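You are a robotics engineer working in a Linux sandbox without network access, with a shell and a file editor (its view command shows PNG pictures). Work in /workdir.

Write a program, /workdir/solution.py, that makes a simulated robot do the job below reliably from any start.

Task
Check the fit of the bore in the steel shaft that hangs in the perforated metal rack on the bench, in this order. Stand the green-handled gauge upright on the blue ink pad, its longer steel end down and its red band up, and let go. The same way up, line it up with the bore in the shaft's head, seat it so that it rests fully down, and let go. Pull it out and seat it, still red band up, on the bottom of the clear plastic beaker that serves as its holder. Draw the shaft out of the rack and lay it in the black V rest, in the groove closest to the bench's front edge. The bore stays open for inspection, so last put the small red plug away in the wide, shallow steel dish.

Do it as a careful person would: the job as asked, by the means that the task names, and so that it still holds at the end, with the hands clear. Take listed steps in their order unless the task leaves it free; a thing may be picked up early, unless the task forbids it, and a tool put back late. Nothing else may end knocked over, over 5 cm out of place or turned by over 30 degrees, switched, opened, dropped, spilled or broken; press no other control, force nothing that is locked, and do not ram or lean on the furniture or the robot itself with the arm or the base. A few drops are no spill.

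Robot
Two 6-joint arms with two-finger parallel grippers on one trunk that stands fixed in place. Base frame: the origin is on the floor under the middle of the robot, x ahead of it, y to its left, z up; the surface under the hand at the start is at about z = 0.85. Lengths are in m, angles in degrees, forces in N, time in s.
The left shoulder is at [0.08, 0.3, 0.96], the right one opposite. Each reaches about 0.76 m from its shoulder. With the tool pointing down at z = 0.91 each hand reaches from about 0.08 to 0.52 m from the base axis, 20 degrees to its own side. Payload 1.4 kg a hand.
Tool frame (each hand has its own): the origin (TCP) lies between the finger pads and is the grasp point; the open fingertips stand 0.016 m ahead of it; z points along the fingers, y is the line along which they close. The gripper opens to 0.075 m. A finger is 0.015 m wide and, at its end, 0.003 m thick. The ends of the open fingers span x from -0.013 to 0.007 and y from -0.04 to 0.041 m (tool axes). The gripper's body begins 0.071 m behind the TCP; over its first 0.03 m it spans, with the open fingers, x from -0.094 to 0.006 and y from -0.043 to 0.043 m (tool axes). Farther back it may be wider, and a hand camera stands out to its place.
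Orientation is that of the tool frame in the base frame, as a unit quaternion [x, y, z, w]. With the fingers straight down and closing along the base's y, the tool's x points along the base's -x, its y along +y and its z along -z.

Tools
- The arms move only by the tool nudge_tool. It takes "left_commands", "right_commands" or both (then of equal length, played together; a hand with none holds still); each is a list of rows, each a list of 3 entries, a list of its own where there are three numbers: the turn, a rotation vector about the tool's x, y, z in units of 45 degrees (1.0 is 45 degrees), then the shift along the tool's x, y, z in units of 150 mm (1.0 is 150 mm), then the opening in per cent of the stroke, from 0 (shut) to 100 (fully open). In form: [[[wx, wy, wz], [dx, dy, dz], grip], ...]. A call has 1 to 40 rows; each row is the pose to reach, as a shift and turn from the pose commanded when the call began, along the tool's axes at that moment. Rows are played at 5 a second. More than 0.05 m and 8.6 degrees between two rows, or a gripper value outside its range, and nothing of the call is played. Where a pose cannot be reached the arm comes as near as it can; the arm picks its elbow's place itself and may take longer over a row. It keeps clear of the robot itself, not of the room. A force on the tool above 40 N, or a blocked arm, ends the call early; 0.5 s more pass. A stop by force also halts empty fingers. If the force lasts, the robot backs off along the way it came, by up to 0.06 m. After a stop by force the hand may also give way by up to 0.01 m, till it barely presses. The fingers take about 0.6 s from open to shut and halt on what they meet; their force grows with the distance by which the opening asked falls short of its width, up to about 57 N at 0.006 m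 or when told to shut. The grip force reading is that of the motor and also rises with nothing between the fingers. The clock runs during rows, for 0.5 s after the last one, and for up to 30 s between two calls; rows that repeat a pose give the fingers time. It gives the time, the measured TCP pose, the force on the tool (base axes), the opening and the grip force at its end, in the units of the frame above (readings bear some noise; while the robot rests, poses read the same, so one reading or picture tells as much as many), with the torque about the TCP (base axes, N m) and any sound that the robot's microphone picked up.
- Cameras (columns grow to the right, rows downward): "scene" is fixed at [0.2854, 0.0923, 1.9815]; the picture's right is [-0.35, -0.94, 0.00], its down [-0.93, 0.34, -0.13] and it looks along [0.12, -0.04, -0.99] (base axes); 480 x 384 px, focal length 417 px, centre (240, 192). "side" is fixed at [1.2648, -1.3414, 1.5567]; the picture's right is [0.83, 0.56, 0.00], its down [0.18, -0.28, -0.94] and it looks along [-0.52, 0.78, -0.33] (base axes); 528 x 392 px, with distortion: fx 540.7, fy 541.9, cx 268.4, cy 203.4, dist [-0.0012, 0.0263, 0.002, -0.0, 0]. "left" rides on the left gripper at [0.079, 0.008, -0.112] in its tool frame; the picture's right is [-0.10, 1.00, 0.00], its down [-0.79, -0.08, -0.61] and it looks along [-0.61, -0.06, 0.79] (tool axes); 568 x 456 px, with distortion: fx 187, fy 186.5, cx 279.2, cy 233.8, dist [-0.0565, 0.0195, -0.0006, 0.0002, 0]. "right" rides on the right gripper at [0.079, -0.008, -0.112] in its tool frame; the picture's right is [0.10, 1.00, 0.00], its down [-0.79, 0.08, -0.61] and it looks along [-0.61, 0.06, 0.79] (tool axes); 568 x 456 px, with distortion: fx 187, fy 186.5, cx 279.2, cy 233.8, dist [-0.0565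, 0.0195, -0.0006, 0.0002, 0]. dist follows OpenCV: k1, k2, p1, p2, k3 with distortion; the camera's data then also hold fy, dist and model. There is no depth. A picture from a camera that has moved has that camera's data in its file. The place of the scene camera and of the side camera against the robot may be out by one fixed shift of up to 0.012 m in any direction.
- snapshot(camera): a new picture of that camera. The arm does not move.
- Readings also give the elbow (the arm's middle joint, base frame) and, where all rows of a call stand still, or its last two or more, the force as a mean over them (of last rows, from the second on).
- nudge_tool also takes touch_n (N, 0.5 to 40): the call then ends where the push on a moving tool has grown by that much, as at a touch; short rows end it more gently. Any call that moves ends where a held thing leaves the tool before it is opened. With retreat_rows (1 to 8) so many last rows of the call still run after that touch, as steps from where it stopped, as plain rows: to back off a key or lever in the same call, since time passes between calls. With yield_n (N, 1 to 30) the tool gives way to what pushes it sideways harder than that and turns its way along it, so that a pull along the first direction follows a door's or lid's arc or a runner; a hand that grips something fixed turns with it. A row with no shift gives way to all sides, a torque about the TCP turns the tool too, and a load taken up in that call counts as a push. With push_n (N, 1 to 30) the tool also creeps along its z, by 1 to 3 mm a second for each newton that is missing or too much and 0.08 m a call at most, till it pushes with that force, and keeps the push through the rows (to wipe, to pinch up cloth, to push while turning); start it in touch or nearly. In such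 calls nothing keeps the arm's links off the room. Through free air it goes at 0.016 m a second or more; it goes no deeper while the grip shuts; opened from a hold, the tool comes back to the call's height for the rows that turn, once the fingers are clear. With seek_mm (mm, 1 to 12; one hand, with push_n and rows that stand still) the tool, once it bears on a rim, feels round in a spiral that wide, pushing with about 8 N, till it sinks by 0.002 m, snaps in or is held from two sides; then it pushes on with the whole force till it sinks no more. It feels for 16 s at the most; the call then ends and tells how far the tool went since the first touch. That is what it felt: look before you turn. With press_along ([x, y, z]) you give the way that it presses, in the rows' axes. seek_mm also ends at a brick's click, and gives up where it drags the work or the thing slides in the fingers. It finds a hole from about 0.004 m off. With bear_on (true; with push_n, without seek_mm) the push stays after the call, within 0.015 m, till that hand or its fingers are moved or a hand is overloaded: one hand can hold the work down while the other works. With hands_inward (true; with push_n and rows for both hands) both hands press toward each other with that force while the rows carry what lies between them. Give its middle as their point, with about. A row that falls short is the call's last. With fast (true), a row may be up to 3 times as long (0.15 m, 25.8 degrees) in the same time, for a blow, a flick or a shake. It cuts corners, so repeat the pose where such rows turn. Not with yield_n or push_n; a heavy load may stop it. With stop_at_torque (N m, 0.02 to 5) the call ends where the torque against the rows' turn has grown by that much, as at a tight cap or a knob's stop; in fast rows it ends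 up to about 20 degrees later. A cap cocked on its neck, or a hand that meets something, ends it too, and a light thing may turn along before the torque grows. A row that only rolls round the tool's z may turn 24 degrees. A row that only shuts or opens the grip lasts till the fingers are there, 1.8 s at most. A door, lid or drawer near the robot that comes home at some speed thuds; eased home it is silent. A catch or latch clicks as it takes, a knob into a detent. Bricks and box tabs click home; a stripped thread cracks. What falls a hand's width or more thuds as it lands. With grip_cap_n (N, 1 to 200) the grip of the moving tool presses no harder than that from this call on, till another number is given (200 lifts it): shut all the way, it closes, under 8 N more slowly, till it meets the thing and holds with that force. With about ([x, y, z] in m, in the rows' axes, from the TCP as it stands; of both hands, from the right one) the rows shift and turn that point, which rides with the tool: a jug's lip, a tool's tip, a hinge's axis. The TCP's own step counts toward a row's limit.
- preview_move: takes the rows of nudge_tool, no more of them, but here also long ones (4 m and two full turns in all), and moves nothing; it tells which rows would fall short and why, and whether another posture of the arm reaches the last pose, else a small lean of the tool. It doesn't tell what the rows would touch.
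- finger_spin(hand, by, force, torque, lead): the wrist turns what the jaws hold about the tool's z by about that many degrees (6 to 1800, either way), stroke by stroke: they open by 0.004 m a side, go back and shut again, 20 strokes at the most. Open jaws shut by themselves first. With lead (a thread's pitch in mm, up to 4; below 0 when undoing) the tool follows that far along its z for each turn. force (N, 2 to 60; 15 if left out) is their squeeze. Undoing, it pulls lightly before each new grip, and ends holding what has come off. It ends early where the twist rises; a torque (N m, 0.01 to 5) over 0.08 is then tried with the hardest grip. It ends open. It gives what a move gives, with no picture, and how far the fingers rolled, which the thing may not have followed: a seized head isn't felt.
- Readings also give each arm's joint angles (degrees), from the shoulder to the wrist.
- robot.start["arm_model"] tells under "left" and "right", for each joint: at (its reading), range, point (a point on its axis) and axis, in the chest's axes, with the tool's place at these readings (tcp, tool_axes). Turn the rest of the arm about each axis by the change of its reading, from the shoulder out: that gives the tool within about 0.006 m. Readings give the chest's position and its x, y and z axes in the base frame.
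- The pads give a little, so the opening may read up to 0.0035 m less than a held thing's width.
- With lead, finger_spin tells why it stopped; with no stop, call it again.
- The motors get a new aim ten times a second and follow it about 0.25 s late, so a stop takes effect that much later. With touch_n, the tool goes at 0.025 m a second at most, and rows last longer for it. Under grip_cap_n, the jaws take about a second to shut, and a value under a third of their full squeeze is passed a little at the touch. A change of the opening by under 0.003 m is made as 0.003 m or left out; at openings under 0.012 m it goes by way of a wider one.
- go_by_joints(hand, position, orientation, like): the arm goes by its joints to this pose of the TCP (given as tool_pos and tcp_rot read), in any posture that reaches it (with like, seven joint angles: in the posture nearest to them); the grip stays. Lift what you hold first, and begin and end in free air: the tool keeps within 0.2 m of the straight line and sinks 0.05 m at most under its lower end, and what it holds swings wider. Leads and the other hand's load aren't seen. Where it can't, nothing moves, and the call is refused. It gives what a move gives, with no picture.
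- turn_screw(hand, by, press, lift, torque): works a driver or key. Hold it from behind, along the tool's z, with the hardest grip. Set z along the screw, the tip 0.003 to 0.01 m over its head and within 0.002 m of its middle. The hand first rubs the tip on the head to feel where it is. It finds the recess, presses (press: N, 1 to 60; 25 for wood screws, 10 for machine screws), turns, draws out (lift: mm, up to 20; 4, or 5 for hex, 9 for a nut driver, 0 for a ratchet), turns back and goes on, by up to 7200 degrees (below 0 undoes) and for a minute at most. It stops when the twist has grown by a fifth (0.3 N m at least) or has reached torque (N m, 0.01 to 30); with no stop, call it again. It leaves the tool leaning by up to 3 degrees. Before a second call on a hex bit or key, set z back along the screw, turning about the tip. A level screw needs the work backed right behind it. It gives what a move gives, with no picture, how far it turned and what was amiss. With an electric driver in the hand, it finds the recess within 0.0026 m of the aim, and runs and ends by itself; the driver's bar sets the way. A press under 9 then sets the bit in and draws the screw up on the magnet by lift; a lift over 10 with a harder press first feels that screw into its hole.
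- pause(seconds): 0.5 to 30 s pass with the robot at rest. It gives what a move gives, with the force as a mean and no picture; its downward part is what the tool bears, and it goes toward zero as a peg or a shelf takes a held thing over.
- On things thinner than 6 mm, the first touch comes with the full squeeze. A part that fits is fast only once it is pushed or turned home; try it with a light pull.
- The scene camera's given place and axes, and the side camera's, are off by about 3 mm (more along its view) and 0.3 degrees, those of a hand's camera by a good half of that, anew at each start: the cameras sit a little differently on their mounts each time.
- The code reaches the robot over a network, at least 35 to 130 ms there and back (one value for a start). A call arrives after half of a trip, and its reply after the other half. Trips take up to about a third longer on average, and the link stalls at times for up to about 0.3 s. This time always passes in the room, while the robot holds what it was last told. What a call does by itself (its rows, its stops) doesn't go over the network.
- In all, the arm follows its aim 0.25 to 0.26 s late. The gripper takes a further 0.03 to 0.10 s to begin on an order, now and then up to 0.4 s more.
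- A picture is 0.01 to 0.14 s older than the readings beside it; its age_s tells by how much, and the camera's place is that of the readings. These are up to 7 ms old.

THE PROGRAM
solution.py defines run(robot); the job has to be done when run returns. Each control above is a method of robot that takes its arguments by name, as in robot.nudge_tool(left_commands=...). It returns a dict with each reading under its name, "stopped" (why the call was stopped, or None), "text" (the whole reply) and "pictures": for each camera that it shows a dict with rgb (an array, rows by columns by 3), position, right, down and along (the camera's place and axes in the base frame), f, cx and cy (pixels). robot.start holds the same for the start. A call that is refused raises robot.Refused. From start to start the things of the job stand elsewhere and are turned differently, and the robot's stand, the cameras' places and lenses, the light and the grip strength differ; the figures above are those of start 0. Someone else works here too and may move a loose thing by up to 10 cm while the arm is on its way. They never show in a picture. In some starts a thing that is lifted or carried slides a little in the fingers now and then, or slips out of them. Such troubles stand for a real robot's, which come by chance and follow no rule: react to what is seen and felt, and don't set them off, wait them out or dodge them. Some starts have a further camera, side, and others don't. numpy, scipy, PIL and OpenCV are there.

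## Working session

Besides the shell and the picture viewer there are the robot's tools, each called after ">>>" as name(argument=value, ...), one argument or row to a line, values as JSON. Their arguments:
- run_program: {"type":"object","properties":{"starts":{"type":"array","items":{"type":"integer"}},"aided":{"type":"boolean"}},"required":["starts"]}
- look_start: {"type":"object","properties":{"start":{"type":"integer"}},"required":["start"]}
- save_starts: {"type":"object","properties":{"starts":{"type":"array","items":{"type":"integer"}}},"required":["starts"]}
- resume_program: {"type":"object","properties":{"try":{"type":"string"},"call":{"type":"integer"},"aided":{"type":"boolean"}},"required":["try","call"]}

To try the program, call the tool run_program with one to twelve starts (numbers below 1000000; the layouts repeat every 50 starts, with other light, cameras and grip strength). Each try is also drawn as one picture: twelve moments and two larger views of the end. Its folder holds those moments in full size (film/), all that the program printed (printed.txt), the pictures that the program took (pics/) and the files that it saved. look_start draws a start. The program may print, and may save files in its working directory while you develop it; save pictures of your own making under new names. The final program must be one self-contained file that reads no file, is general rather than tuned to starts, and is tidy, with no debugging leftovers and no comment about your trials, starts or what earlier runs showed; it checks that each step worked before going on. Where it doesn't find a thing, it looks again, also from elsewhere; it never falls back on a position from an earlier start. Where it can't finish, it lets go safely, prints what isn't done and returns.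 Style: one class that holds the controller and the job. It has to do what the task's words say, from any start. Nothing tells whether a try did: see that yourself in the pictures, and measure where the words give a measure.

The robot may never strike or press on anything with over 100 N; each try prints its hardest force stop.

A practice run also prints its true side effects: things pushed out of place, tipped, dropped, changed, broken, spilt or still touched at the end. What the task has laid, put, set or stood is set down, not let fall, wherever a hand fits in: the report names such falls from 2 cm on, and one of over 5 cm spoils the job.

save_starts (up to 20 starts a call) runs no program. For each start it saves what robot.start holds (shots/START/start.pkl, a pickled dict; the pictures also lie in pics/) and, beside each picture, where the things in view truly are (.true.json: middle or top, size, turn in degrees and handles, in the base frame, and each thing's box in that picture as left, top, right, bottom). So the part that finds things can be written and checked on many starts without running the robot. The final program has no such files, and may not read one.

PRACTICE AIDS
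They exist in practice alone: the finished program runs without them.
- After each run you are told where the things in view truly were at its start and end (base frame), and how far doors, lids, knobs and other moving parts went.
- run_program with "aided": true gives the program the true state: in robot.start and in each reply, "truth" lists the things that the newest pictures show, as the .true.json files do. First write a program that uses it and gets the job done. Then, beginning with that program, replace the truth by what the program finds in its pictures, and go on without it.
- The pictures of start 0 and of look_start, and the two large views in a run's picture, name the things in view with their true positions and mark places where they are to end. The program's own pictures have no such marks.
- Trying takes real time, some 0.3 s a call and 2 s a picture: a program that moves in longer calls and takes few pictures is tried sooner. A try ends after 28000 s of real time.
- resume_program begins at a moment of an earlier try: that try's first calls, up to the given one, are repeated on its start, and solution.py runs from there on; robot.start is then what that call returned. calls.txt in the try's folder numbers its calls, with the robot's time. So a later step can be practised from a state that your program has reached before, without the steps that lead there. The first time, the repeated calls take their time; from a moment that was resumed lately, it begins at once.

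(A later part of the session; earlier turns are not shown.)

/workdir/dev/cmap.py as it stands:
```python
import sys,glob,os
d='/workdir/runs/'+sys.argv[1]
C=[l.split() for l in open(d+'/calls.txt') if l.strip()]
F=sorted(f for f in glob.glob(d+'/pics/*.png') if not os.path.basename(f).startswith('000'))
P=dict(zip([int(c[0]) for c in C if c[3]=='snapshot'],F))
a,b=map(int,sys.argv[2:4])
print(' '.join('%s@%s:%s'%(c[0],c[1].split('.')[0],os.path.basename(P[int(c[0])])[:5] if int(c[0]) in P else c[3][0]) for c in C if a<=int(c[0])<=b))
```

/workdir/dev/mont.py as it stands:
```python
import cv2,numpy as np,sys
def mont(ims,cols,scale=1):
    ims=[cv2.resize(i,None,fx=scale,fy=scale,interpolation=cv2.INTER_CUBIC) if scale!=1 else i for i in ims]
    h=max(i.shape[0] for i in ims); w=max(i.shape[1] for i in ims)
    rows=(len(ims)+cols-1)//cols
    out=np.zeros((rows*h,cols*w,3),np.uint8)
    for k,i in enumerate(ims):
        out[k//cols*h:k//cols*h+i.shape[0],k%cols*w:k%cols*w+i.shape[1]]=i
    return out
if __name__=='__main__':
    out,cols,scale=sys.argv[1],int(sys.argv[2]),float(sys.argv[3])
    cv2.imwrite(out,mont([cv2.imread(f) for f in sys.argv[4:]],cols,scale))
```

>>> run_program(
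  starts=[148,149,150,151,152,153,154,155,156,157,158,160],
  aided=false,
)

```text
start 148: the program ran to its end; ended at 480 s after 318 calls; force stops 0; side effects: none; picture: runs/066_start148/film.png
truly, at the start (base frame, m): green plug gauge middle [0.447, 0.03, 0.863], turned -90.0 degrees; ink pad top [0.453, -0.278, 0.864], turned 99.0 degrees; shaft bore at A4 top [0.65, 0.082, 0.999], turned -90.0 degrees; beaker top [0.352, -0.08, 0.854], turned 85.0 degrees; steel shaft middle [0.65, 0.082, 0.948], turned -16.0 degrees; black V rest front groove top [0.61, -0.25, 0.868], turned -90.0 degrees; red bore plug middle [0.502, 0.134, 0.867], turned 68.0 degrees; steel parts dish middle [0.458, 0.271, 0.871], turned -28.0 degrees; ink pad middle [0.417, -0.284, 0.858], turned 99.0 degrees; right bench drawer middle [0.483, -0.379, 0.74], slid to 0.0 (shut 0.0, open 0.34); plastic beaker middle [0.352, -0.08, 0.893], turned 85.0 degrees; left bench drawer middle [0.483, 0.52, 0.74], slid to 0.0 (shut 0.0, open 0.34); route card middle [0.66, -0.6, 0.85], turned -86.0 degrees; leak tester start button middle [0.61, 0.578, 0.886], slid to -0.0 (shut 0.0, open 0.004); leak tester power switch middle [0.607, 0.627, 0.879], turned to 0.0 degrees (shut 0.0, open 90.0)
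truly, at the end (base frame, m): green plug gauge middle [0.355, -0.08, 0.922], turned 164.0 degrees; ink pad top [0.453, -0.278, 0.864], turned 99.0 degrees; shaft bore at A4 top [0.61, -0.298, 0.888], turned 180.0 degrees; beaker top [0.352, -0.08, 0.854], turned 85.0 degrees; steel shaft middle [0.609, -0.247, 0.888], turned -179.0 degrees; black V rest front groove top [0.61, -0.25, 0.868], turned -90.0 degrees; red bore plug middle [0.461, 0.273, 0.881], turned 85.0 degrees; steel parts dish middle [0.458, 0.271, 0.871], turned -28.0 degrees; leak tester start button middle [0.61, 0.578, 0.886], slid to -0.0 (shut 0.0, open 0.004); ink pad middle [0.417, -0.284, 0.858], turned 99.0 degrees
truly, parts that move: right bench drawer slides from 0 (shut) to 340 (open) mm: 0 at the start, 0 to 0 on the way, 0 at the end; left bench drawer slides from 0 (shut) to 340 (open) mm: 0 at the start, 0 to 0 on the way, 0 at the end; leak tester start button slides from 0 (shut) to 4 (open) mm: -0 at the start, -0 to -0 on the way, -0 at the end; leak tester power switch turns from 0 (shut) to 90 (open) degrees: 0 at the start, 0 to 0 on the way, 0 at the end; clamp wedge bolt slides from 0 (shut) to 72 (open) mm: 0 at the start, 0 to 0 on the way, 0 at the end; red sealing clamp turns from 0 (shut) to 100 (open) degrees: 100 at the start, 100 to 100 on the way, 100 at the end
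All steps are done.

start 149: the program ran to its end; ended at 899 s after 509 calls; force stops 0; side effects: none; picture: runs/066_start149/film.png
truly, at the start (base frame, m): green plug gauge middle [0.447, -0.02, 0.863], turned -90.0 degrees; ink pad top [0.536, -0.387, 0.864], turned 106.0 degrees; shaft bore at A4 top [0.65, 0.032, 0.999], turned -90.0 degrees; beaker top [0.526, -0.113, 0.854], turned -80.0 degrees; steel shaft middle [0.65, 0.032, 0.948], turned -16.0 degrees; black V rest front groove top [0.61, -0.3, 0.868], turned -90.0 degrees; red bore plug middle [0.573, 0.095, 0.867], turned 131.0 degrees; steel parts dish middle [0.408, 0.177, 0.871], turned 79.0 degrees; ink pad middle [0.501, -0.397, 0.858], turned 106.0 degrees; right bench drawer middle [0.483, -0.429, 0.74], slid to 0.0 (shut 0.0, open 0.34); plastic beaker middle [0.526, -0.113, 0.893], turned -80.0 degrees; left bench drawer middle [0.483, 0.47, 0.74], slid to 0.0 (shut 0.0, open 0.34); leak tester start button middle [0.61, 0.528, 0.886], slid to -0.0 (shut 0.0, open 0.004); leak tester power switch middle [0.607, 0.577, 0.879], turned to 0.0 degrees (shut 0.0, open 90.0); route card middle [0.66, -0.65, 0.85], turned -86.0 degrees
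truly, at the end (base frame, m): green plug gauge middle [0.525, -0.118, 0.922], turned 66.0 degrees; ink pad top [0.536, -0.387, 0.864], turned 106.0 degrees; shaft bore at A4 top [0.61, -0.347, 0.888], turned 180.0 degrees; beaker top [0.526, -0.113, 0.854], turned -80.0 degrees; steel shaft middle [0.609, -0.296, 0.888], turned -179.0 degrees; black V rest front groove top [0.61, -0.3, 0.868], turned -90.0 degrees; red bore plug middle [0.41, 0.177, 0.881], turned 128.0 degrees; steel parts dish middle [0.408, 0.177, 0.871], turned 79.0 degrees; ink pad middle [0.501, -0.397, 0.858], turned 106.0 degrees
truly, parts that move: right bench drawer slides from 0 (shut) to 340 (open) mm: 0 at the start, 0 to 0 on the way, 0 at the end; left bench drawer slides from 0 (shut) to 340 (open) mm: 0 at the start, 0 to 0 on the way, 0 at the end; leak tester start button slides from 0 (shut) to 4 (open) mm: -0 at the start, -0 to -0 on the way, -0 at the end; leak tester power switch turns from 0 (shut) to 90 (open) degrees: 0 at the start, 0 to 0 on the way, 0 at the end; clamp wedge bolt slides from 0 (shut) to 72 (open) mm: 0 at the start, 0 to 0 on the way, 0 at the end; red sealing clamp turns from 0 (shut) to 100 (open) degrees: 100 at the start, 100 to 100 on the way, 100 at the end
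Setback: a move ended early: stopped in row 28 (right hand): the held thing left the tool; the commanded pose is now the measured one.
Setback: a move ended early: stopped (right hand): the held thing left the tool; the commanded pose is now the measured one.
Setback: the gauge doesn't go down.
Setback: a move ended early: stopped (left hand): the held thing left the tool; the commanded pose is now the measured one.
All steps are done.

start 150: the program ran to its end; ended at 507 s after 329 calls; force stops 0; side effects: none; picture: runs/066_start150/film.png
truly, at the start (base frame, m): green plug gauge middle [0.447, 0.03, 0.863], turned -90.0 degrees; ink pad top [0.459, -0.286, 0.864], turned -101.0 degrees; shaft bore at A4 top [0.65, 0.082, 0.999], turned -90.0 degrees; beaker top [0.373, -0.048, 0.854], turned -59.0 degrees; steel shaft middle [0.65, 0.082, 0.948], turned -16.0 degrees; black V rest front groove top [0.61, -0.25, 0.868], turned -90.0 degrees; red bore plug middle [0.457, 0.109, 0.867], turned 150.0 degrees; steel parts dish middle [0.42, 0.237, 0.871], turned 101.0 degrees; ink pad middle [0.495, -0.293, 0.858], turned -101.0 degrees; right bench drawer middle [0.483, -0.379, 0.74], slid to 0.0 (shut 0.0, open 0.34); plastic beaker middle [0.373, -0.048, 0.893], turned -59.0 degrees; left bench drawer middle [0.483, 0.52, 0.74], slid to 0.0 (shut 0.0, open 0.34); leak tester start button middle [0.61, 0.578, 0.886], slid to -0.0 (shut 0.0, open 0.004); leak tester power switch middle [0.607, 0.627, 0.879], turned to 0.0 degrees (shut 0.0, open 90.0); route card middle [0.66, -0.6, 0.85], turned -86.0 degrees
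truly, at the end (base frame, m): green plug gauge middle [0.37, -0.048, 0.922], turned 148.0 degrees; ink pad top [0.459, -0.286, 0.864], turned -101.0 degrees; shaft bore at A4 top [0.61, -0.297, 0.888], turned 21.0 degrees; beaker top [0.373, -0.048, 0.854], turned -59.0 degrees; steel shaft middle [0.611, -0.246, 0.888], turned 179.0 degrees; black V rest front groove top [0.61, -0.25, 0.868], turned -90.0 degrees; red bore plug middle [0.419, 0.24, 0.881], turned 166.0 degrees; steel parts dish middle [0.42, 0.237, 0.871], turned 101.0 degrees; leak tester start button middle [0.61, 0.578, 0.886], slid to -0.0 (shut 0.0, open 0.004); leak tester power switch middle [0.607, 0.627, 0.879], turned to 0.0 degrees (shut 0.0, open 90.0); ink pad middle [0.495, -0.293, 0.858], turned -101.0 degrees
truly, parts that move: right bench drawer slides from 0 (shut) to 340 (open) mm: 0 at the start, 0 to 0 on the way, 0 at the end; left bench drawer slides from 0 (shut) to 340 (open) mm: 0 at the start, 0 to 0 on the way, 0 at the end; leak tester start button slides from 0 (shut) to 4 (open) mm: -0 at the start, -0 to -0 on the way, -0 at the end; leak tester power switch turns from 0 (shut) to 90 (open) degrees: 0 at the start, 0 to 0 on the way, 0 at the end; clamp wedge bolt slides from 0 (shut) to 72 (open) mm: 0 at the start, 0 to 0 on the way, 0 at the end; red sealing clamp turns from 0 (shut) to 100 (open) degrees: 100 at the start, 100 to 100 on the way, 100 at the end
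All steps are done.

start 151: the program ran to its end; ended at 486 s after 298 calls; force stops 0; side effects: none; picture: runs/066_start151/film.png
truly, at the start (base frame, m): green plug gauge middle [0.447, -0.02, 0.863], turned -90.0 degrees; ink pad top [0.501, -0.293, 0.864], turned 145.0 degrees; shaft bore at A4 top [0.65, 0.032, 0.999], turned -90.0 degrees; beaker top [0.391, -0.133, 0.854], turned -51.0 degrees; steel shaft middle [0.65, 0.032, 0.948], turned -16.0 degrees; black V rest front groove top [0.61, -0.3, 0.868], turned -90.0 degrees; red bore plug middle [0.437, 0.055, 0.867], turned -84.0 degrees; steel parts dish middle [0.389, 0.259, 0.871], turned 8.0 degrees; ink pad middle [0.48, -0.323, 0.858], turned 145.0 degrees; plastic beaker middle [0.391, -0.133, 0.893], turned -51.0 degrees; right bench drawer middle [0.483, -0.429, 0.74], slid to 0.0 (shut 0.0, open 0.34); left bench drawer middle [0.483, 0.47, 0.74], slid to 0.0 (shut 0.0, open 0.34); leak tester start button middle [0.61, 0.528, 0.886], slid to -0.0 (shut 0.0, open 0.004); leak tester power switch middle [0.607, 0.577, 0.879], turned to 0.0 degrees (shut 0.0, open 90.0); route card middle [0.66, -0.65, 0.85], turned -86.0 degrees
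truly, at the end (base frame, m): green plug gauge middle [0.383, -0.133, 0.922], turned 78.0 degrees; ink pad top [0.501, -0.293, 0.864], turned 145.0 degrees; shaft bore at A4 top [0.61, -0.346, 0.888], turned 180.0 degrees; beaker top [0.391, -0.133, 0.854], turned -51.0 degrees; steel shaft middle [0.609, -0.295, 0.888], turned -179.0 degrees; black V rest front groove top [0.61, -0.3, 0.868], turned -90.0 degrees; red bore plug middle [0.388, 0.263, 0.881], turned -56.0 degrees; steel parts dish middle [0.389, 0.259, 0.871], turned 8.0 degrees; leak tester start button middle [0.61, 0.528, 0.886], slid to -0.0 (shut 0.0, open 0.004); leak tester power switch middle [0.607, 0.577, 0.879], turned to 0.0 degrees (shut 0.0, open 90.0); ink pad middle [0.48, -0.323, 0.858], turned 145.0 degrees
truly, parts that move: right bench drawer slides from 0 (shut) to 340 (open) mm: 0 at the start, 0 to 0 on the way, 0 at the end; left bench drawer slides from 0 (shut) to 340 (open) mm: 0 at the start, 0 to 0 on the way, 0 at the end; leak tester start button slides from 0 (shut) to 4 (open) mm: -0 at the start, -0 to -0 on the way, -0 at the end; leak tester power switch turns from 0 (shut) to 90 (open) degrees: 0 at the start, 0 to 0 on the way, 0 at the end; clamp wedge bolt slides from 0 (shut) to 72 (open) mm: 0 at the start, 0 to 0 on the way, 0 at the end
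All steps are done.

start 152: the program ran to its end; ended at 493 s after 306 calls; force stops 0; side effects: none; picture: runs/066_start152/film.png
truly, at the start (base frame, m): green plug gauge middle [0.497, -0.02, 0.863], turned -90.0 degrees; ink pad top [0.491, -0.33, 0.864], turned 43.0 degrees; shaft bore at A4 top [0.7, 0.032, 0.999], turned -90.0 degrees; beaker top [0.531, -0.128, 0.854], turned 135.0 degrees; steel shaft middle [0.7, 0.032, 0.948], turned -16.0 degrees; black V rest front groove top [0.66, -0.3, 0.868], turned -90.0 degrees; red bore plug middle [0.5, 0.069, 0.867], turned -139.0 degrees; steel parts dish middle [0.576, 0.286, 0.871], turned 115.0 degrees; ink pad middle [0.466, -0.303, 0.858], turned 43.0 degrees; plastic beaker middle [0.531, -0.128, 0.893], turned 135.0 degrees; right bench drawer middle [0.533, -0.429, 0.74], slid to 0.0 (shut 0.0, open 0.34); left bench drawer middle [0.533, 0.47, 0.74], slid to 0.0 (shut 0.0, open 0.34); leak tester start button middle [0.66, 0.528, 0.886], slid to -0.0 (shut 0.0, open 0.004); leak tester power switch middle [0.657, 0.577, 0.879], turned to 0.0 degrees (shut 0.0, open 90.0)
truly, at the end (base frame, m): green plug gauge middle [0.532, -0.131, 0.922], turned -141.0 degrees; ink pad top [0.491, -0.33, 0.864], turned 43.0 degrees; shaft bore at A4 top [0.66, -0.346, 0.888], turned -180.0 degrees; beaker top [0.531, -0.128, 0.854], turned 135.0 degrees; steel shaft middle [0.66, -0.295, 0.888], turned -180.0 degrees; black V rest front groove top [0.66, -0.3, 0.868], turned -90.0 degrees; red bore plug middle [0.575, 0.284, 0.881], turned -104.0 degrees; steel parts dish middle [0.576, 0.286, 0.871], turned 115.0 degrees; ink pad middle [0.466, -0.303, 0.858], turned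 43.0 degrees
truly, parts that move: right bench drawer slides from 0 (shut) to 340 (open) mm: 0 at the start, 0 to 0 on the way, 0 at the end; left bench drawer slides from 0 (shut) to 340 (open) mm: 0 at the start, 0 to 0 on the way, 0 at the end; leak tester start button slides from 0 (shut) to 4 (open) mm: -0 at the start, -0 to -0 on the way, -0 at the end; leak tester power switch turns from 0 (shut) to 90 (open) degrees: 0 at the start, 0 to 0 on the way, 0 at the end; clamp wedge bolt slides from 0 (shut) to 72 (open) mm: 0 at the start, 0 to 0 on the way, 0 at the end; red sealing clamp turns from 0 (shut) to 100 (open) degrees: 100 at the start, 100 to 100 on the way, 100 at the end
All steps are done.

start 153: the program ran to its end; ended at 590 s after 355 calls; force stops 0; side effects: none; picture: runs/066_start153/film.png
truly, at the start (base frame, m): green plug gauge middle [0.447, -0.07, 0.863], turned -90.0 degrees; ink pad top [0.377, -0.42, 0.864], turned -74.0 degrees; shaft bore at A4 top [0.65, -0.018, 0.999], turned -90.0 degrees; beaker top [0.352, -0.235, 0.854], turned 178.0 degrees; steel shaft middle [0.65, -0.018, 0.948], turned -16.0 degrees; black V rest front groove top [0.61, -0.35, 0.868], turned -90.0 degrees; red bore plug middle [0.432, 0.012, 0.867], turned 112.0 degrees; steel parts dish middle [0.399, 0.203, 0.871], turned 21.0 degrees; plastic beaker middle [0.352, -0.235, 0.893], turned 178.0 degrees; ink pad middle [0.412, -0.41, 0.858], turned -74.0 degrees; left bench drawer middle [0.483, 0.42, 0.74], slid to 0.0 (shut 0.0, open 0.34); right bench drawer middle [0.483, -0.479, 0.74], slid to 0.0 (shut 0.0, open 0.34); leak tester start button middle [0.61, 0.478, 0.886], slid to -0.0 (shut 0.0, open 0.004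); leak tester power switch middle [0.607, 0.527, 0.879], turned to 0.0 degrees (shut 0.0, open 90.0)
truly, at the end (base frame, m): green plug gauge middle [0.351, -0.238, 0.922], turned -140.0 degrees; ink pad top [0.377, -0.42, 0.864], turned -74.0 degrees; shaft bore at A4 top [0.61, -0.397, 0.888], turned -180.0 degrees; beaker top [0.352, -0.235, 0.854], turned 178.0 degrees; steel shaft middle [0.61, -0.346, 0.888], turned -180.0 degrees; black V rest front groove top [0.61, -0.35, 0.868], turned -90.0 degrees; red bore plug middle [0.397, 0.207, 0.881], turned 134.0 degrees; steel parts dish middle [0.399, 0.203, 0.871], turned 21.0 degrees; ink pad middle [0.412, -0.41, 0.858], turned -74.0 degrees; plastic beaker middle [0.352, -0.235, 0.892], turned 178.0 degrees
truly, parts that move: left bench drawer slides from 0 (shut) to 340 (open) mm: 0 at the start, 0 to 0 on the way, 0 at the end; right bench drawer slides from 0 (shut) to 340 (open) mm: 0 at the start, 0 to 0 on the way, 0 at the end; leak tester start button slides from 0 (shut) to 4 (open) mm: -0 at the start, -0 to -0 on the way, -0 at the end; leak tester power switch turns from 0 (shut) to 90 (open) degrees: 0 at the start, 0 to 0 on the way, 0 at the end; laser marker door turns from 0 (shut) to 115 (open) degrees: 0 at the start, 0 to 0 on the way, 0 at the end; clamp wedge bolt slides from 0 (shut) to 72 (open) mm: 0 at the start, 0 to 0 on the way, 0 at the end; red sealing clamp turns from 0 (shut) to 100 (open) degrees: 100 at the start, 100 to 100 on the way, 100 at the end
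Setback: the gauge isn't where it was.
All steps are done.

start 154: the program ran to its end; ended at 476 s after 312 calls; force stops 0; side effects: none; picture: runs/066_start154/film.png
truly, at the start (base frame, m): green plug gauge middle [0.447, -0.02, 0.863], turned -90.0 degrees; ink pad top [0.469, -0.275, 0.864], turned 135.0 degrees; shaft bore at A4 top [0.65, 0.032, 0.999], turned -90.0 degrees; beaker top [0.384, -0.114, 0.854], turned -48.0 degrees; steel shaft middle [0.65, 0.032, 0.948], turned -16.0 degrees; black V rest front groove top [0.61, -0.3, 0.868], turned -90.0 degrees; red bore plug middle [0.554, 0.176, 0.867], turned 24.0 degrees; steel parts dish middle [0.396, 0.286, 0.871], turned -139.0 degrees; ink pad middle [0.443, -0.301, 0.858], turned 135.0 degrees; plastic beaker middle [0.384, -0.114, 0.893], turned -48.0 degrees; right bench drawer middle [0.483, -0.429, 0.74], slid to 0.0 (shut 0.0, open 0.34); left bench drawer middle [0.483, 0.47, 0.74], slid to 0.0 (shut 0.0, open 0.34); leak tester start button middle [0.61, 0.528, 0.886], slid to -0.0 (shut 0.0, open 0.004); leak tester power switch middle [0.607, 0.577, 0.879], turned to 0.0 degrees (shut 0.0, open 90.0); route card middle [0.66, -0.65, 0.85], turned -86.0 degrees
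truly, at the end (base frame, m): green plug gauge middle [0.381, -0.111, 0.922], turned 98.0 degrees; ink pad top [0.469, -0.275, 0.864], turned 135.0 degrees; shaft bore at A4 top [0.61, -0.348, 0.888], turned 179.0 degrees; beaker top [0.384, -0.114, 0.854], turned -48.0 degrees; steel shaft middle [0.61, -0.297, 0.888], turned 180.0 degrees; black V rest front groove top [0.61, -0.3, 0.868], turned -90.0 degrees; red bore plug middle [0.397, 0.286, 0.881], turned 34.0 degrees; steel parts dish middle [0.396, 0.286, 0.871], turned -139.0 degrees; leak tester start button middle [0.61, 0.528, 0.886], slid to -0.0 (shut 0.0, open 0.004); leak tester power switch middle [0.607, 0.577, 0.879], turned to 0.0 degrees (shut 0.0, open 90.0); ink pad middle [0.443, -0.301, 0.858], turned 135.0 degrees
truly, parts that move: right bench drawer slides from 0 (shut) to 340 (open) mm: 0 at the start, 0 to 0 on the way, 0 at the end; left bench drawer slides from 0 (shut) to 340 (open) mm: 0 at the start, 0 to 0 on the way, 0 at the end; leak tester start button slides from 0 (shut) to 4 (open) mm: -0 at the start, -0 to -0 on the way, -0 at the end; leak tester power switch turns from 0 (shut) to 90 (open) degrees: 0 at the start, 0 to 0 on the way, 0 at the end; clamp wedge bolt slides from 0 (shut) to 72 (open) mm: 0 at the start, 0 to 0 on the way, 0 at the end; red sealing clamp turns from 0 (shut) to 100 (open) degrees: 100 at the start, 100 to 100 on the way, 100 at the end
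All steps are done.

start 155: the program ran to its end; ended at 459 s after 305 calls; force stops 0; side effects: none; picture: runs/066_start155/film.png
truly, at the start (base frame, m): green plug gauge middle [0.447, -0.07, 0.863], turned -90.0 degrees; ink pad top [0.419, -0.377, 0.864], turned 105.0 degrees; shaft bore at A4 top [0.65, -0.018, 0.999], turned -90.0 degrees; beaker top [0.526, -0.23, 0.854], turned -2.0 degrees; steel shaft middle [0.65, -0.018, 0.948], turned -16.0 degrees; black V rest front groove top [0.61, -0.35, 0.868], turned -90.0 degrees; red bore plug middle [0.561, 0.064, 0.867], turned 39.0 degrees; steel parts dish middle [0.385, 0.083, 0.871], turned -82.0 degrees; ink pad middle [0.384, -0.386, 0.858], turned 105.0 degrees; plastic beaker middle [0.526, -0.23, 0.893], turned -2.0 degrees; left bench drawer middle [0.483, 0.42, 0.74], slid to 0.0 (shut 0.0, open 0.34); right bench drawer middle [0.483, -0.479, 0.74], slid to 0.0 (shut 0.0, open 0.34); leak tester start button middle [0.61, 0.478, 0.886], slid to -0.0 (shut 0.0, open 0.004); leak tester power switch middle [0.607, 0.527, 0.879], turned to 0.0 degrees (shut 0.0, open 90.0)
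truly, at the end (base frame, m): green plug gauge middle [0.529, -0.235, 0.922], turned 92.0 degrees; ink pad top [0.419, -0.377, 0.864], turned 105.0 degrees; shaft bore at A4 top [0.61, -0.398, 0.888], turned 177.0 degrees; beaker top [0.526, -0.23, 0.854], turned -2.0 degrees; steel shaft middle [0.61, -0.347, 0.888], turned 180.0 degrees; black V rest front groove top [0.61, -0.35, 0.868], turned -90.0 degrees; red bore plug middle [0.383, 0.08, 0.881], turned 31.0 degrees; steel parts dish middle [0.385, 0.083, 0.871], turned -82.0 degrees; ink pad middle [0.384, -0.386, 0.858], turned 105.0 degrees; leak tester power switch middle [0.607, 0.527, 0.879], turned to 0.0 degrees (shut 0.0, open 90.0)
truly, parts that move: left bench drawer slides from 0 (shut) to 340 (open) mm: 0 at the start, 0 to 0 on the way, 0 at the end; right bench drawer slides from 0 (shut) to 340 (open) mm: 0 at the start, 0 to 0 on the way, 0 at the end; leak tester start button slides from 0 (shut) to 4 (open) mm: -0 at the start, -0 to -0 on the way, -0 at the end; leak tester power switch turns from 0 (shut) to 90 (open) degrees: 0 at the start, 0 to 0 on the way, 0 at the end; laser marker door turns from 0 (shut) to 115 (open) degrees: 0 at the start, 0 to 0 on the way, 0 at the end; clamp wedge bolt slides from 0 (shut) to 72 (open) mm: 0 at the start, 0 to 0 on the way, 0 at the end; red sealing clamp turns from 0 (shut) to 100 (open) degrees: 100 at the start, 100 to 100 on the way, 100 at the end
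All steps are done.

start 156: the program ran to its end; ended at 501 s after 333 calls; force stops 0; side effects: none; picture: runs/066_start156/film.png
truly, at the start (base frame, m): green plug gauge middle [0.497, -0.02, 0.863], turned -90.0 degrees; ink pad top [0.551, -0.343, 0.864], turned 99.0 degrees; shaft bore at A4 top [0.7, 0.032, 0.999], turned -90.0 degrees; beaker top [0.569, -0.164, 0.854], turned 56.0 degrees; steel shaft middle [0.7, 0.032, 0.948], turned -16.0 degrees; black V rest front groove top [0.66, -0.3, 0.868], turned -90.0 degrees; red bore plug middle [0.614, 0.115, 0.867], turned -73.0 degrees; steel parts dish middle [0.564, 0.322, 0.871], turned -79.0 degrees; ink pad middle [0.515, -0.348, 0.858], turned 99.0 degrees; plastic beaker middle [0.569, -0.164, 0.893], turned 56.0 degrees; right bench drawer middle [0.533, -0.429, 0.74], slid to 0.0 (shut 0.0, open 0.34); left bench drawer middle [0.533, 0.47, 0.74], slid to 0.0 (shut 0.0, open 0.34); leak tester start button middle [0.66, 0.528, 0.886], slid to -0.0 (shut 0.0, open 0.004); leak tester power switch middle [0.657, 0.577, 0.879], turned to 0.0 degrees (shut 0.0, open 90.0)
truly, at the end (base frame, m): green plug gauge middle [0.57, -0.165, 0.922], turned -150.0 degrees; ink pad top [0.551, -0.343, 0.864], turned 99.0 degrees; shaft bore at A4 top [0.66, -0.346, 0.888], turned -180.0 degrees; beaker top [0.569, -0.164, 0.854], turned 56.0 degrees; steel shaft middle [0.66, -0.295, 0.888], turned -180.0 degrees; black V rest front groove top [0.66, -0.3, 0.868], turned -90.0 degrees; red bore plug middle [0.562, 0.322, 0.881], turned -50.0 degrees; steel parts dish middle [0.564, 0.322, 0.871], turned -79.0 degrees; ink pad middle [0.515, -0.348, 0.858], turned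 99.0 degrees
truly, parts that move: right bench drawer slides from 0 (shut) to 340 (open) mm: 0 at the start, 0 to 0 on the way, 0 at the end; left bench drawer slides from 0 (shut) to 340 (open) mm: 0 at the start, 0 to 0 on the way, 0 at the end; leak tester start button slides from 0 (shut) to 4 (open) mm: -0 at the start, -0 to -0 on the way, -0 at the end; leak tester power switch turns from 0 (shut) to 90 (open) degrees: 0 at the start, 0 to 0 on the way, 0 at the end; clamp wedge bolt slides from 0 (shut) to 72 (open) mm: 0 at the start, 0 to 0 on the way, 0 at the end; red sealing clamp turns from 0 (shut) to 100 (open) degrees: 100 at the start, 100 to 100 on the way, 100 at the end
All steps are done.

start 157: the program ran to its end; ended at 622 s after 363 calls; force stops 0; side effects: none; picture: runs/066_start157/film.png
truly, at the start (base frame, m): green plug gauge middle [0.447, -0.02, 0.863], turned -90.0 degrees; ink pad top [0.42, -0.348, 0.864], turned 62.0 degrees; shaft bore at A4 top [0.65, 0.032, 0.999], turned -90.0 degrees; beaker top [0.541, -0.097, 0.854], turned -102.0 degrees; steel shaft middle [0.65, 0.032, 0.948], turned -16.0 degrees; black V rest front groove top [0.61, -0.3, 0.868], turned -90.0 degrees; red bore plug middle [0.435, 0.042, 0.867], turned -77.0 degrees; steel parts dish middle [0.458, 0.273, 0.871], turned 106.0 degrees; ink pad middle [0.388, -0.331, 0.858], turned 62.0 degrees; right bench drawer middle [0.483, -0.429, 0.74], slid to 0.0 (shut 0.0, open 0.34); plastic beaker middle [0.541, -0.097, 0.893], turned -102.0 degrees; left bench drawer middle [0.483, 0.47, 0.74], slid to 0.0 (shut 0.0, open 0.34); leak tester start button middle [0.61, 0.528, 0.886], slid to -0.0 (shut 0.0, open 0.004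); leak tester power switch middle [0.607, 0.577, 0.879], turned to 0.0 degrees (shut 0.0, open 90.0); route card middle [0.66, -0.65, 0.85], turned -86.0 degrees
truly, at the end (base frame, m): green plug gauge middle [0.539, -0.098, 0.922], turned 40.0 degrees; ink pad top [0.42, -0.348, 0.864], turned 62.0 degrees; shaft bore at A4 top [0.61, -0.346, 0.888], turned 180.0 degrees; beaker top [0.541, -0.097, 0.854], turned -102.0 degrees; steel shaft middle [0.609, -0.295, 0.888], turned -179.0 degrees; black V rest front groove top [0.61, -0.3, 0.868], turned -90.0 degrees; red bore plug middle [0.458, 0.272, 0.881], turned -47.0 degrees; steel parts dish middle [0.458, 0.273, 0.871], turned 106.0 degrees; ink pad middle [0.388, -0.331, 0.858], turned 62.0 degrees
truly, parts that move: right bench drawer slides from 0 (shut) to 340 (open) mm: 0 at the start, 0 to 0 on the way, 0 at the end; left bench drawer slides from 0 (shut) to 340 (open) mm: 0 at the start, 0 to 0 on the way, 0 at the end; leak tester start button slides from 0 (shut) to 4 (open) mm: -0 at the start, -0 to -0 on the way, -0 at the end; leak tester power switch turns from 0 (shut) to 90 (open) degrees: 0 at the start, 0 to 0 on the way, 0 at the end; clamp wedge bolt slides from 0 (shut) to 72 (open) mm: 0 at the start, 0 to 0 on the way, 0 at the end; red sealing clamp turns from 0 (shut) to 100 (open) degrees: 100 at the start, 100 to 100 on the way, 100 at the end
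Setback: the gauge isn't where it was.
All steps are done.

start 158: the program ran to its end; ended at 535 s after 327 calls; force stops 0; side effects: none; picture: runs/066_start158/film.png
truly, at the start (base frame, m): green plug gauge middle [0.447, -0.07, 0.863], turned -90.0 degrees; ink pad top [0.523, -0.425, 0.864], turned 92.0 degrees; shaft bore at A4 top [0.65, -0.018, 0.999], turned -90.0 degrees; beaker top [0.528, -0.217, 0.854], turned -159.0 degrees; steel shaft middle [0.65, -0.018, 0.948], turned -16.0 degrees; black V rest front groove top [0.61, -0.35, 0.868], turned -90.0 degrees; red bore plug middle [0.501, 0.061, 0.867], turned -165.0 degrees; steel parts dish middle [0.393, 0.256, 0.871], turned -18.0 degrees; plastic beaker middle [0.528, -0.217, 0.893], turned -159.0 degrees; ink pad middle [0.487, -0.426, 0.858], turned 92.0 degrees; left bench drawer middle [0.483, 0.42, 0.74], slid to 0.0 (shut 0.0, open 0.34); right bench drawer middle [0.483, -0.479, 0.74], slid to 0.0 (shut 0.0, open 0.34); leak tester start button middle [0.61, 0.478, 0.886], slid to -0.0 (shut 0.0, open 0.004); leak tester power switch middle [0.607, 0.527, 0.879], turned to 0.0 degrees (shut 0.0, open 90.0)
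truly, at the end (base frame, m): green plug gauge middle [0.527, -0.223, 0.922], turned 83.0 degrees; ink pad top [0.523, -0.425, 0.864], turned 92.0 degrees; shaft bore at A4 top [0.61, -0.396, 0.888], turned 180.0 degrees; beaker top [0.528, -0.217, 0.854], turned -159.0 degrees; steel shaft middle [0.61, -0.345, 0.888], turned 180.0 degrees; black V rest front groove top [0.61, -0.35, 0.868], turned -90.0 degrees; red bore plug middle [0.391, 0.258, 0.881], turned -145.0 degrees; steel parts dish middle [0.393, 0.256, 0.871], turned -18.0 degrees; ink pad middle [0.487, -0.426, 0.858], turned 92.0 degrees; leak tester power switch middle [0.607, 0.527, 0.879], turned to 0.0 degrees (shut 0.0, open 90.0); leak tester start button middle [0.61, 0.478, 0.886], slid to -0.0 (shut 0.0, open 0.004); laser marker door middle [0.69, 0.709, 1.061], turned to 0.0 degrees (shut 0.0, open 115.0)
truly, parts that move: left bench drawer slides from 0 (shut) to 340 (open) mm: 0 at the start, 0 to 0 on the way, 0 at the end; right bench drawer slides from 0 (shut) to 340 (open) mm: 0 at the start, 0 to 0 on the way, 0 at the end; leak tester start button slides from 0 (shut) to 4 (open) mm: -0 at the start, -0 to -0 on the way, -0 at the end; leak tester power switch turns from 0 (shut) to 90 (open) degrees: 0 at the start, 0 to 0 on the way, 0 at the end; laser marker door turns from 0 (shut) to 115 (open) degrees: 0 at the start, 0 to 0 on the way, 0 at the end; clamp wedge bolt slides from 0 (shut) to 72 (open) mm: 0 at the start, 0 to 0 on the way, 0 at the end; red sealing clamp turns from 0 (shut) to 100 (open) degrees: 100 at the start, 100 to 100 on the way, 100 at the end
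Setback: the gauge isn't where it was.
All steps are done.

start 160: the program ran to its end; ended at 576 s after 330 calls; force stops 0; side effects: none; picture: runs/066_start160/film.png
truly, at the start (base frame, m): green plug gauge middle [0.447, -0.02, 0.863], turned -90.0 degrees; ink pad top [0.503, -0.211, 0.864], turned 123.0 degrees; shaft bore at A4 top [0.65, 0.032, 0.999], turned -90.0 degrees; beaker top [0.519, -0.092, 0.854], turned -87.0 degrees; steel shaft middle [0.65, 0.032, 0.948], turned -16.0 degrees; black V rest front groove top [0.61, -0.3, 0.868], turned -90.0 degrees; red bore plug middle [0.535, 0.208, 0.867], turned -68.0 degrees; steel parts dish middle [0.379, 0.142, 0.871], turned 3.0 degrees; ink pad middle [0.472, -0.23, 0.858], turned 123.0 degrees; right bench drawer middle [0.483, -0.429, 0.74], slid to 0.0 (shut 0.0, open 0.34); left bench drawer middle [0.483, 0.47, 0.74], slid to 0.0 (shut 0.0, open 0.34); plastic beaker middle [0.519, -0.092, 0.893], turned -87.0 degrees; leak tester start button middle [0.61, 0.528, 0.886], slid to -0.0 (shut 0.0, open 0.004); leak tester power switch middle [0.607, 0.577, 0.879], turned to 0.0 degrees (shut 0.0, open 90.0); route card middle [0.66, -0.65, 0.85], turned -86.0 degrees
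truly, at the end (base frame, m): green plug gauge middle [0.516, -0.098, 0.922], turned 157.0 degrees; ink pad top [0.503, -0.211, 0.864], turned 122.0 degrees; shaft bore at A4 top [0.61, -0.344, 0.888], turned -180.0 degrees; beaker top [0.519, -0.092, 0.854], turned -87.0 degrees; steel shaft middle [0.609, -0.293, 0.888], turned -179.0 degrees; black V rest front groove top [0.61, -0.3, 0.868], turned -90.0 degrees; red bore plug middle [0.379, 0.14, 0.881], turned -86.0 degrees; steel parts dish middle [0.379, 0.142, 0.871], turned 3.0 degrees; leak tester power switch middle [0.607, 0.577, 0.879], turned to 0.0 degrees (shut 0.0, open 90.0); leak tester start button middle [0.61, 0.528, 0.886], slid to -0.0 (shut 0.0, open 0.004)
truly, parts that move: right bench drawer slides from 0 (shut) to 340 (open) mm: 0 at the start, 0 to 0 on the way, 0 at the end; left bench drawer slides from 0 (shut) to 340 (open) mm: 0 at the start, 0 to 0 on the way, 0 at the end; leak tester start button slides from 0 (shut) to 4 (open) mm: -0 at the start, -0 to -0 on the way, -0 at the end; leak tester power switch turns from 0 (shut) to 90 (open) degrees: 0 at the start, 0 to 0 on the way, 0 at the end; clamp wedge bolt slides from 0 (shut) to 72 (open) mm: 0 at the start, 0 to 0 on the way, 0 at the end; red sealing clamp turns from 0 (shut) to 100 (open) degrees: 100 at the start, 100 to 100 on the way, 100 at the end
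Setback: a move ended early: stopped (right hand): the held thing left the tool; the commanded pose is now the measured one.
All steps are done.
```

```bash
cd /workdir/dev; cat letgo.py; python letgo.py 066; python -c "
import cv2; print(cv2.imread('../v/a.png').shape)"
```

```text
import sys,glob,os,cv2,numpy as np,json
tiles=[]
for d in sorted(glob.glob('/workdir/runs/%s_*'%sys.argv[1])):
    C=[l.split() for l in open(d+'/calls.txt') if l.strip()]
    t={int(c[0]):float(c[1]) for c in C}; k={int(c[0]):c[3] for c in C}
    F=sorted(f for f in glob.glob(d+'/pics/*.png') if not os.path.basename(f).startswith('000'))
    S=[c for c in sorted(k) if k[c]=='snapshot']
    assert len(F)==len(S),(d,len(F),len(S))
    P=dict(zip(S,F)); row=[]
    for c in S:
        if 'scene' in P[c] or c+1 not in P or 'scene' not in P[c+1]: continue
        if k[c-1]=='nudge_tool' and k[c-2]=='nudge_tool' and 1.5<t[c-1]-t[c-2]<3.8 and 1.05<t[c-2]-t[c-3]<2.6:
            im=cv2.imread(P[c])[::-1,::-1]; im=cv2.resize(im[130:400,150:420],(160,160),interpolation=cv2.INTER_AREA).copy()
            cv2.putText(im,'%s %s'%(d[-3:],os.path.basename(P[c])[:5]),(2,12),0,0.42,(0,255,255),1); row.append(im)
    print(d[-3:],len(row),end='; ')
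    row=(row+[np.zeros((160,160,3),np.uint8)]*4)[:4]; tiles.append(np.hstack(row))
if len(tiles)%2: tiles.append(0*tiles[0])
cv2.imwrite('/workdir/v/a.png',np.vstack([np.hstack(tiles[i:i+2]) for i in range(0,len(tiles),2)]))
148 5; 149 5; 150 5; 151 5; 152 5; 153 4; 154 5; 155 5; 156 5; 157 5; 158 5; 160 5; (960, 1280, 3)
```

View /workdir/v/a.png

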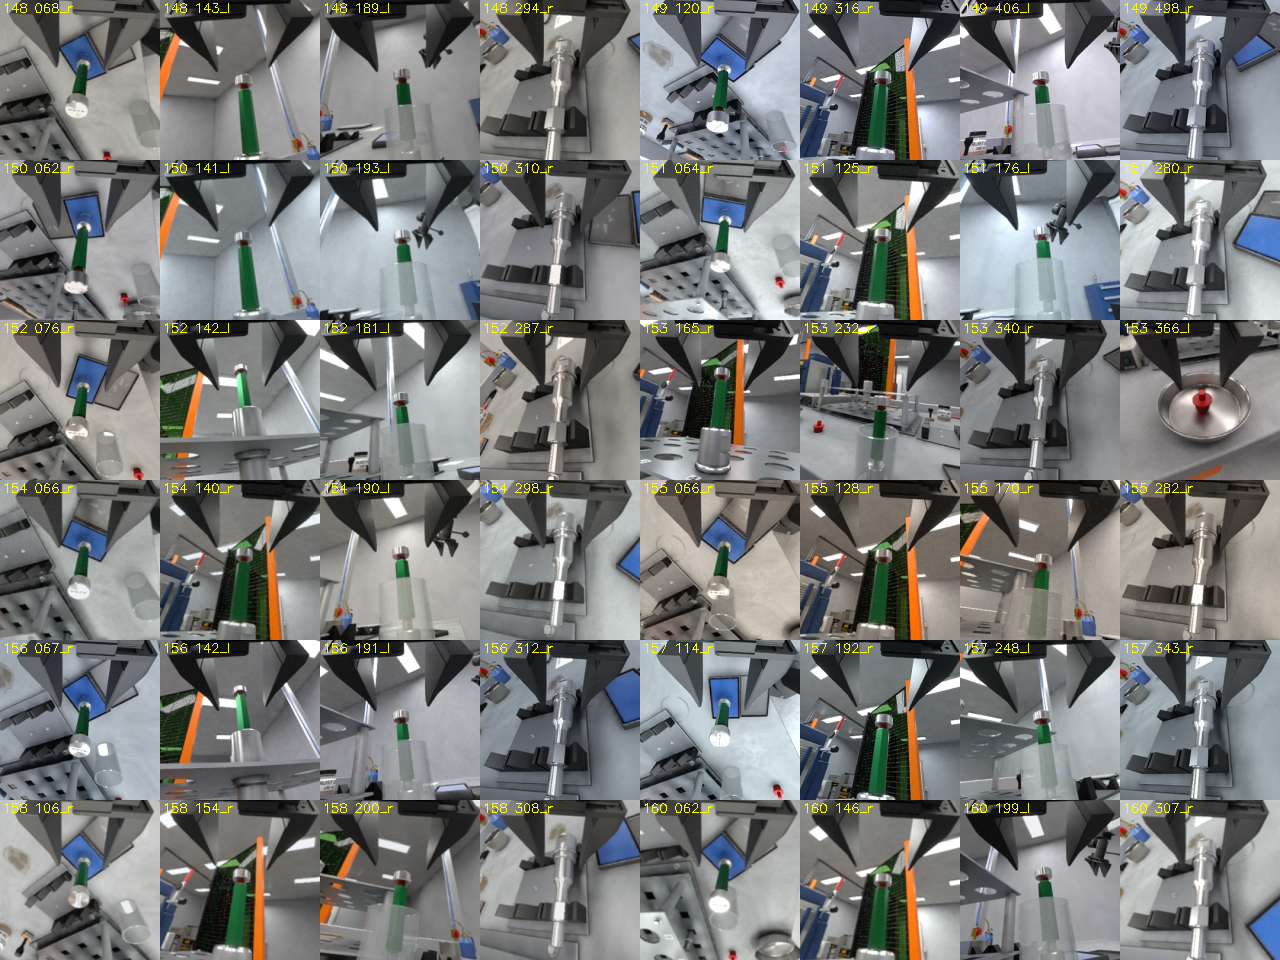

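```bash
cd /workdir/dev; python cmap.py 066_start153 60 125; echo; for s in 149 160; do echo $s; ls ../runs/066_start$s/pics | grep png | sed 's/.png//; s/_left/l/; s/_right/r/; s/_scene/S/; s/_side/d/' | tr '\n' ' '; echo; done; cmp ../solution.py final_066.py && echo same
```

```text
60@134:n 61@161:n 62@162:n 63@162:082_r 64@164:n 65@166:n 66@167:n 67@168:g 68@169:g 69@170:n 70@182:n 71@184:n 72@185:n 73@186:n 74@187:n 75@188:n 76@188:097_r 77@188:098_s 78@189:n 79@190:g 80@191:g 81@193:n 82@194:n 83@196:n 84@199:n 85@199:107_r 86@200:108_s 87@214:n 88@214:n 89@214:112_r 90@218:n 91@219:n 92@221:n 93@222:g 94@222:g 95@223:n 96@235:n 97@236:n 98@236:122_r 99@243:n 100@244:n 101@244:125_l 102@253:n 103@254:n 104@254:129_l 105@259:n 106@262:n 107@263:g 108@263:g 109@266:n 110@267:g 111@267:g 112@268:g 113@269:g 114@270:g 115@271:g 116@271:g 117@272:g 118@273:g 119@274:g 120@274:g 121@276:n 122@278:n 123@280:n 124@281:g 125@282:g

149
000l 000r 000S 000d 007S 008S 011l 015l 019l 025r 029r 033r 038r 059S 062l 066l 070l 075r 078r 082r 087r 091r 105r 106S 109l 120r 121S 125r 137S 140l 143l 147l 151r 155r 158r 162r 170r 174l 177l 254S 257l 260l 263l 266l 269r 271r 274l 278l 316r 317S 320l 341S 344l 347l 350l 354r 357r 361r 364l 392l 393S 406l 407S 409S 411l 441r 443r 486r 487S 498r 499S 502l 512l 513S 523l 524S 528S 531l 534l 537l 541r 544r 547r 
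160
000l 000r 000S 000d 007S 008S 012l 016l 020l 026r 030r 034r 039r 052r 053S 062r 063S 066r 079S 082l 086l 091r 094r 098r 102r 111r 114l 118l 146r 147S 150l 179l 180S 183r 199l 200S 202S 204l 235r 237r 288r 289S 292l 307r 308S 311l 323l 324S 333l 334S 338S 341l 344l 347l 352r 355r 359r 364r 
same
```

```bash
cd /workdir/dev; A=../runs/066_start153/pics; B=../runs/066_start149/pics; C=../runs/066_start160/pics; python mont.py ../v/a.png 4 0.75 $A/107_right.png $A/108_scene.png $B/059_scene.png $B/137_scene.png $B/254_scene.png $B/341_scene.png $C/063_scene.png $C/079_scene.png
```

```text
(no output)
```

View /workdir/v/a.png

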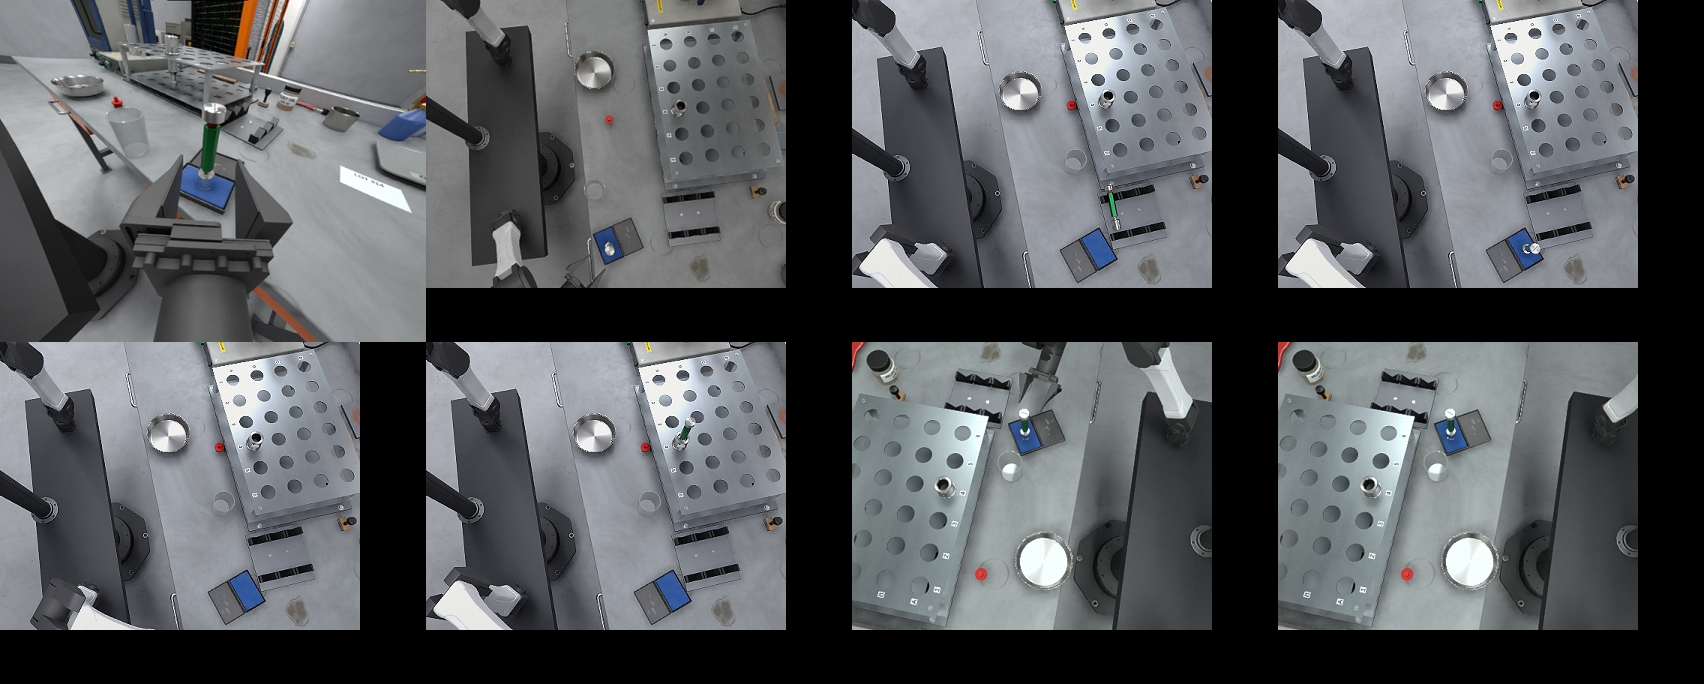

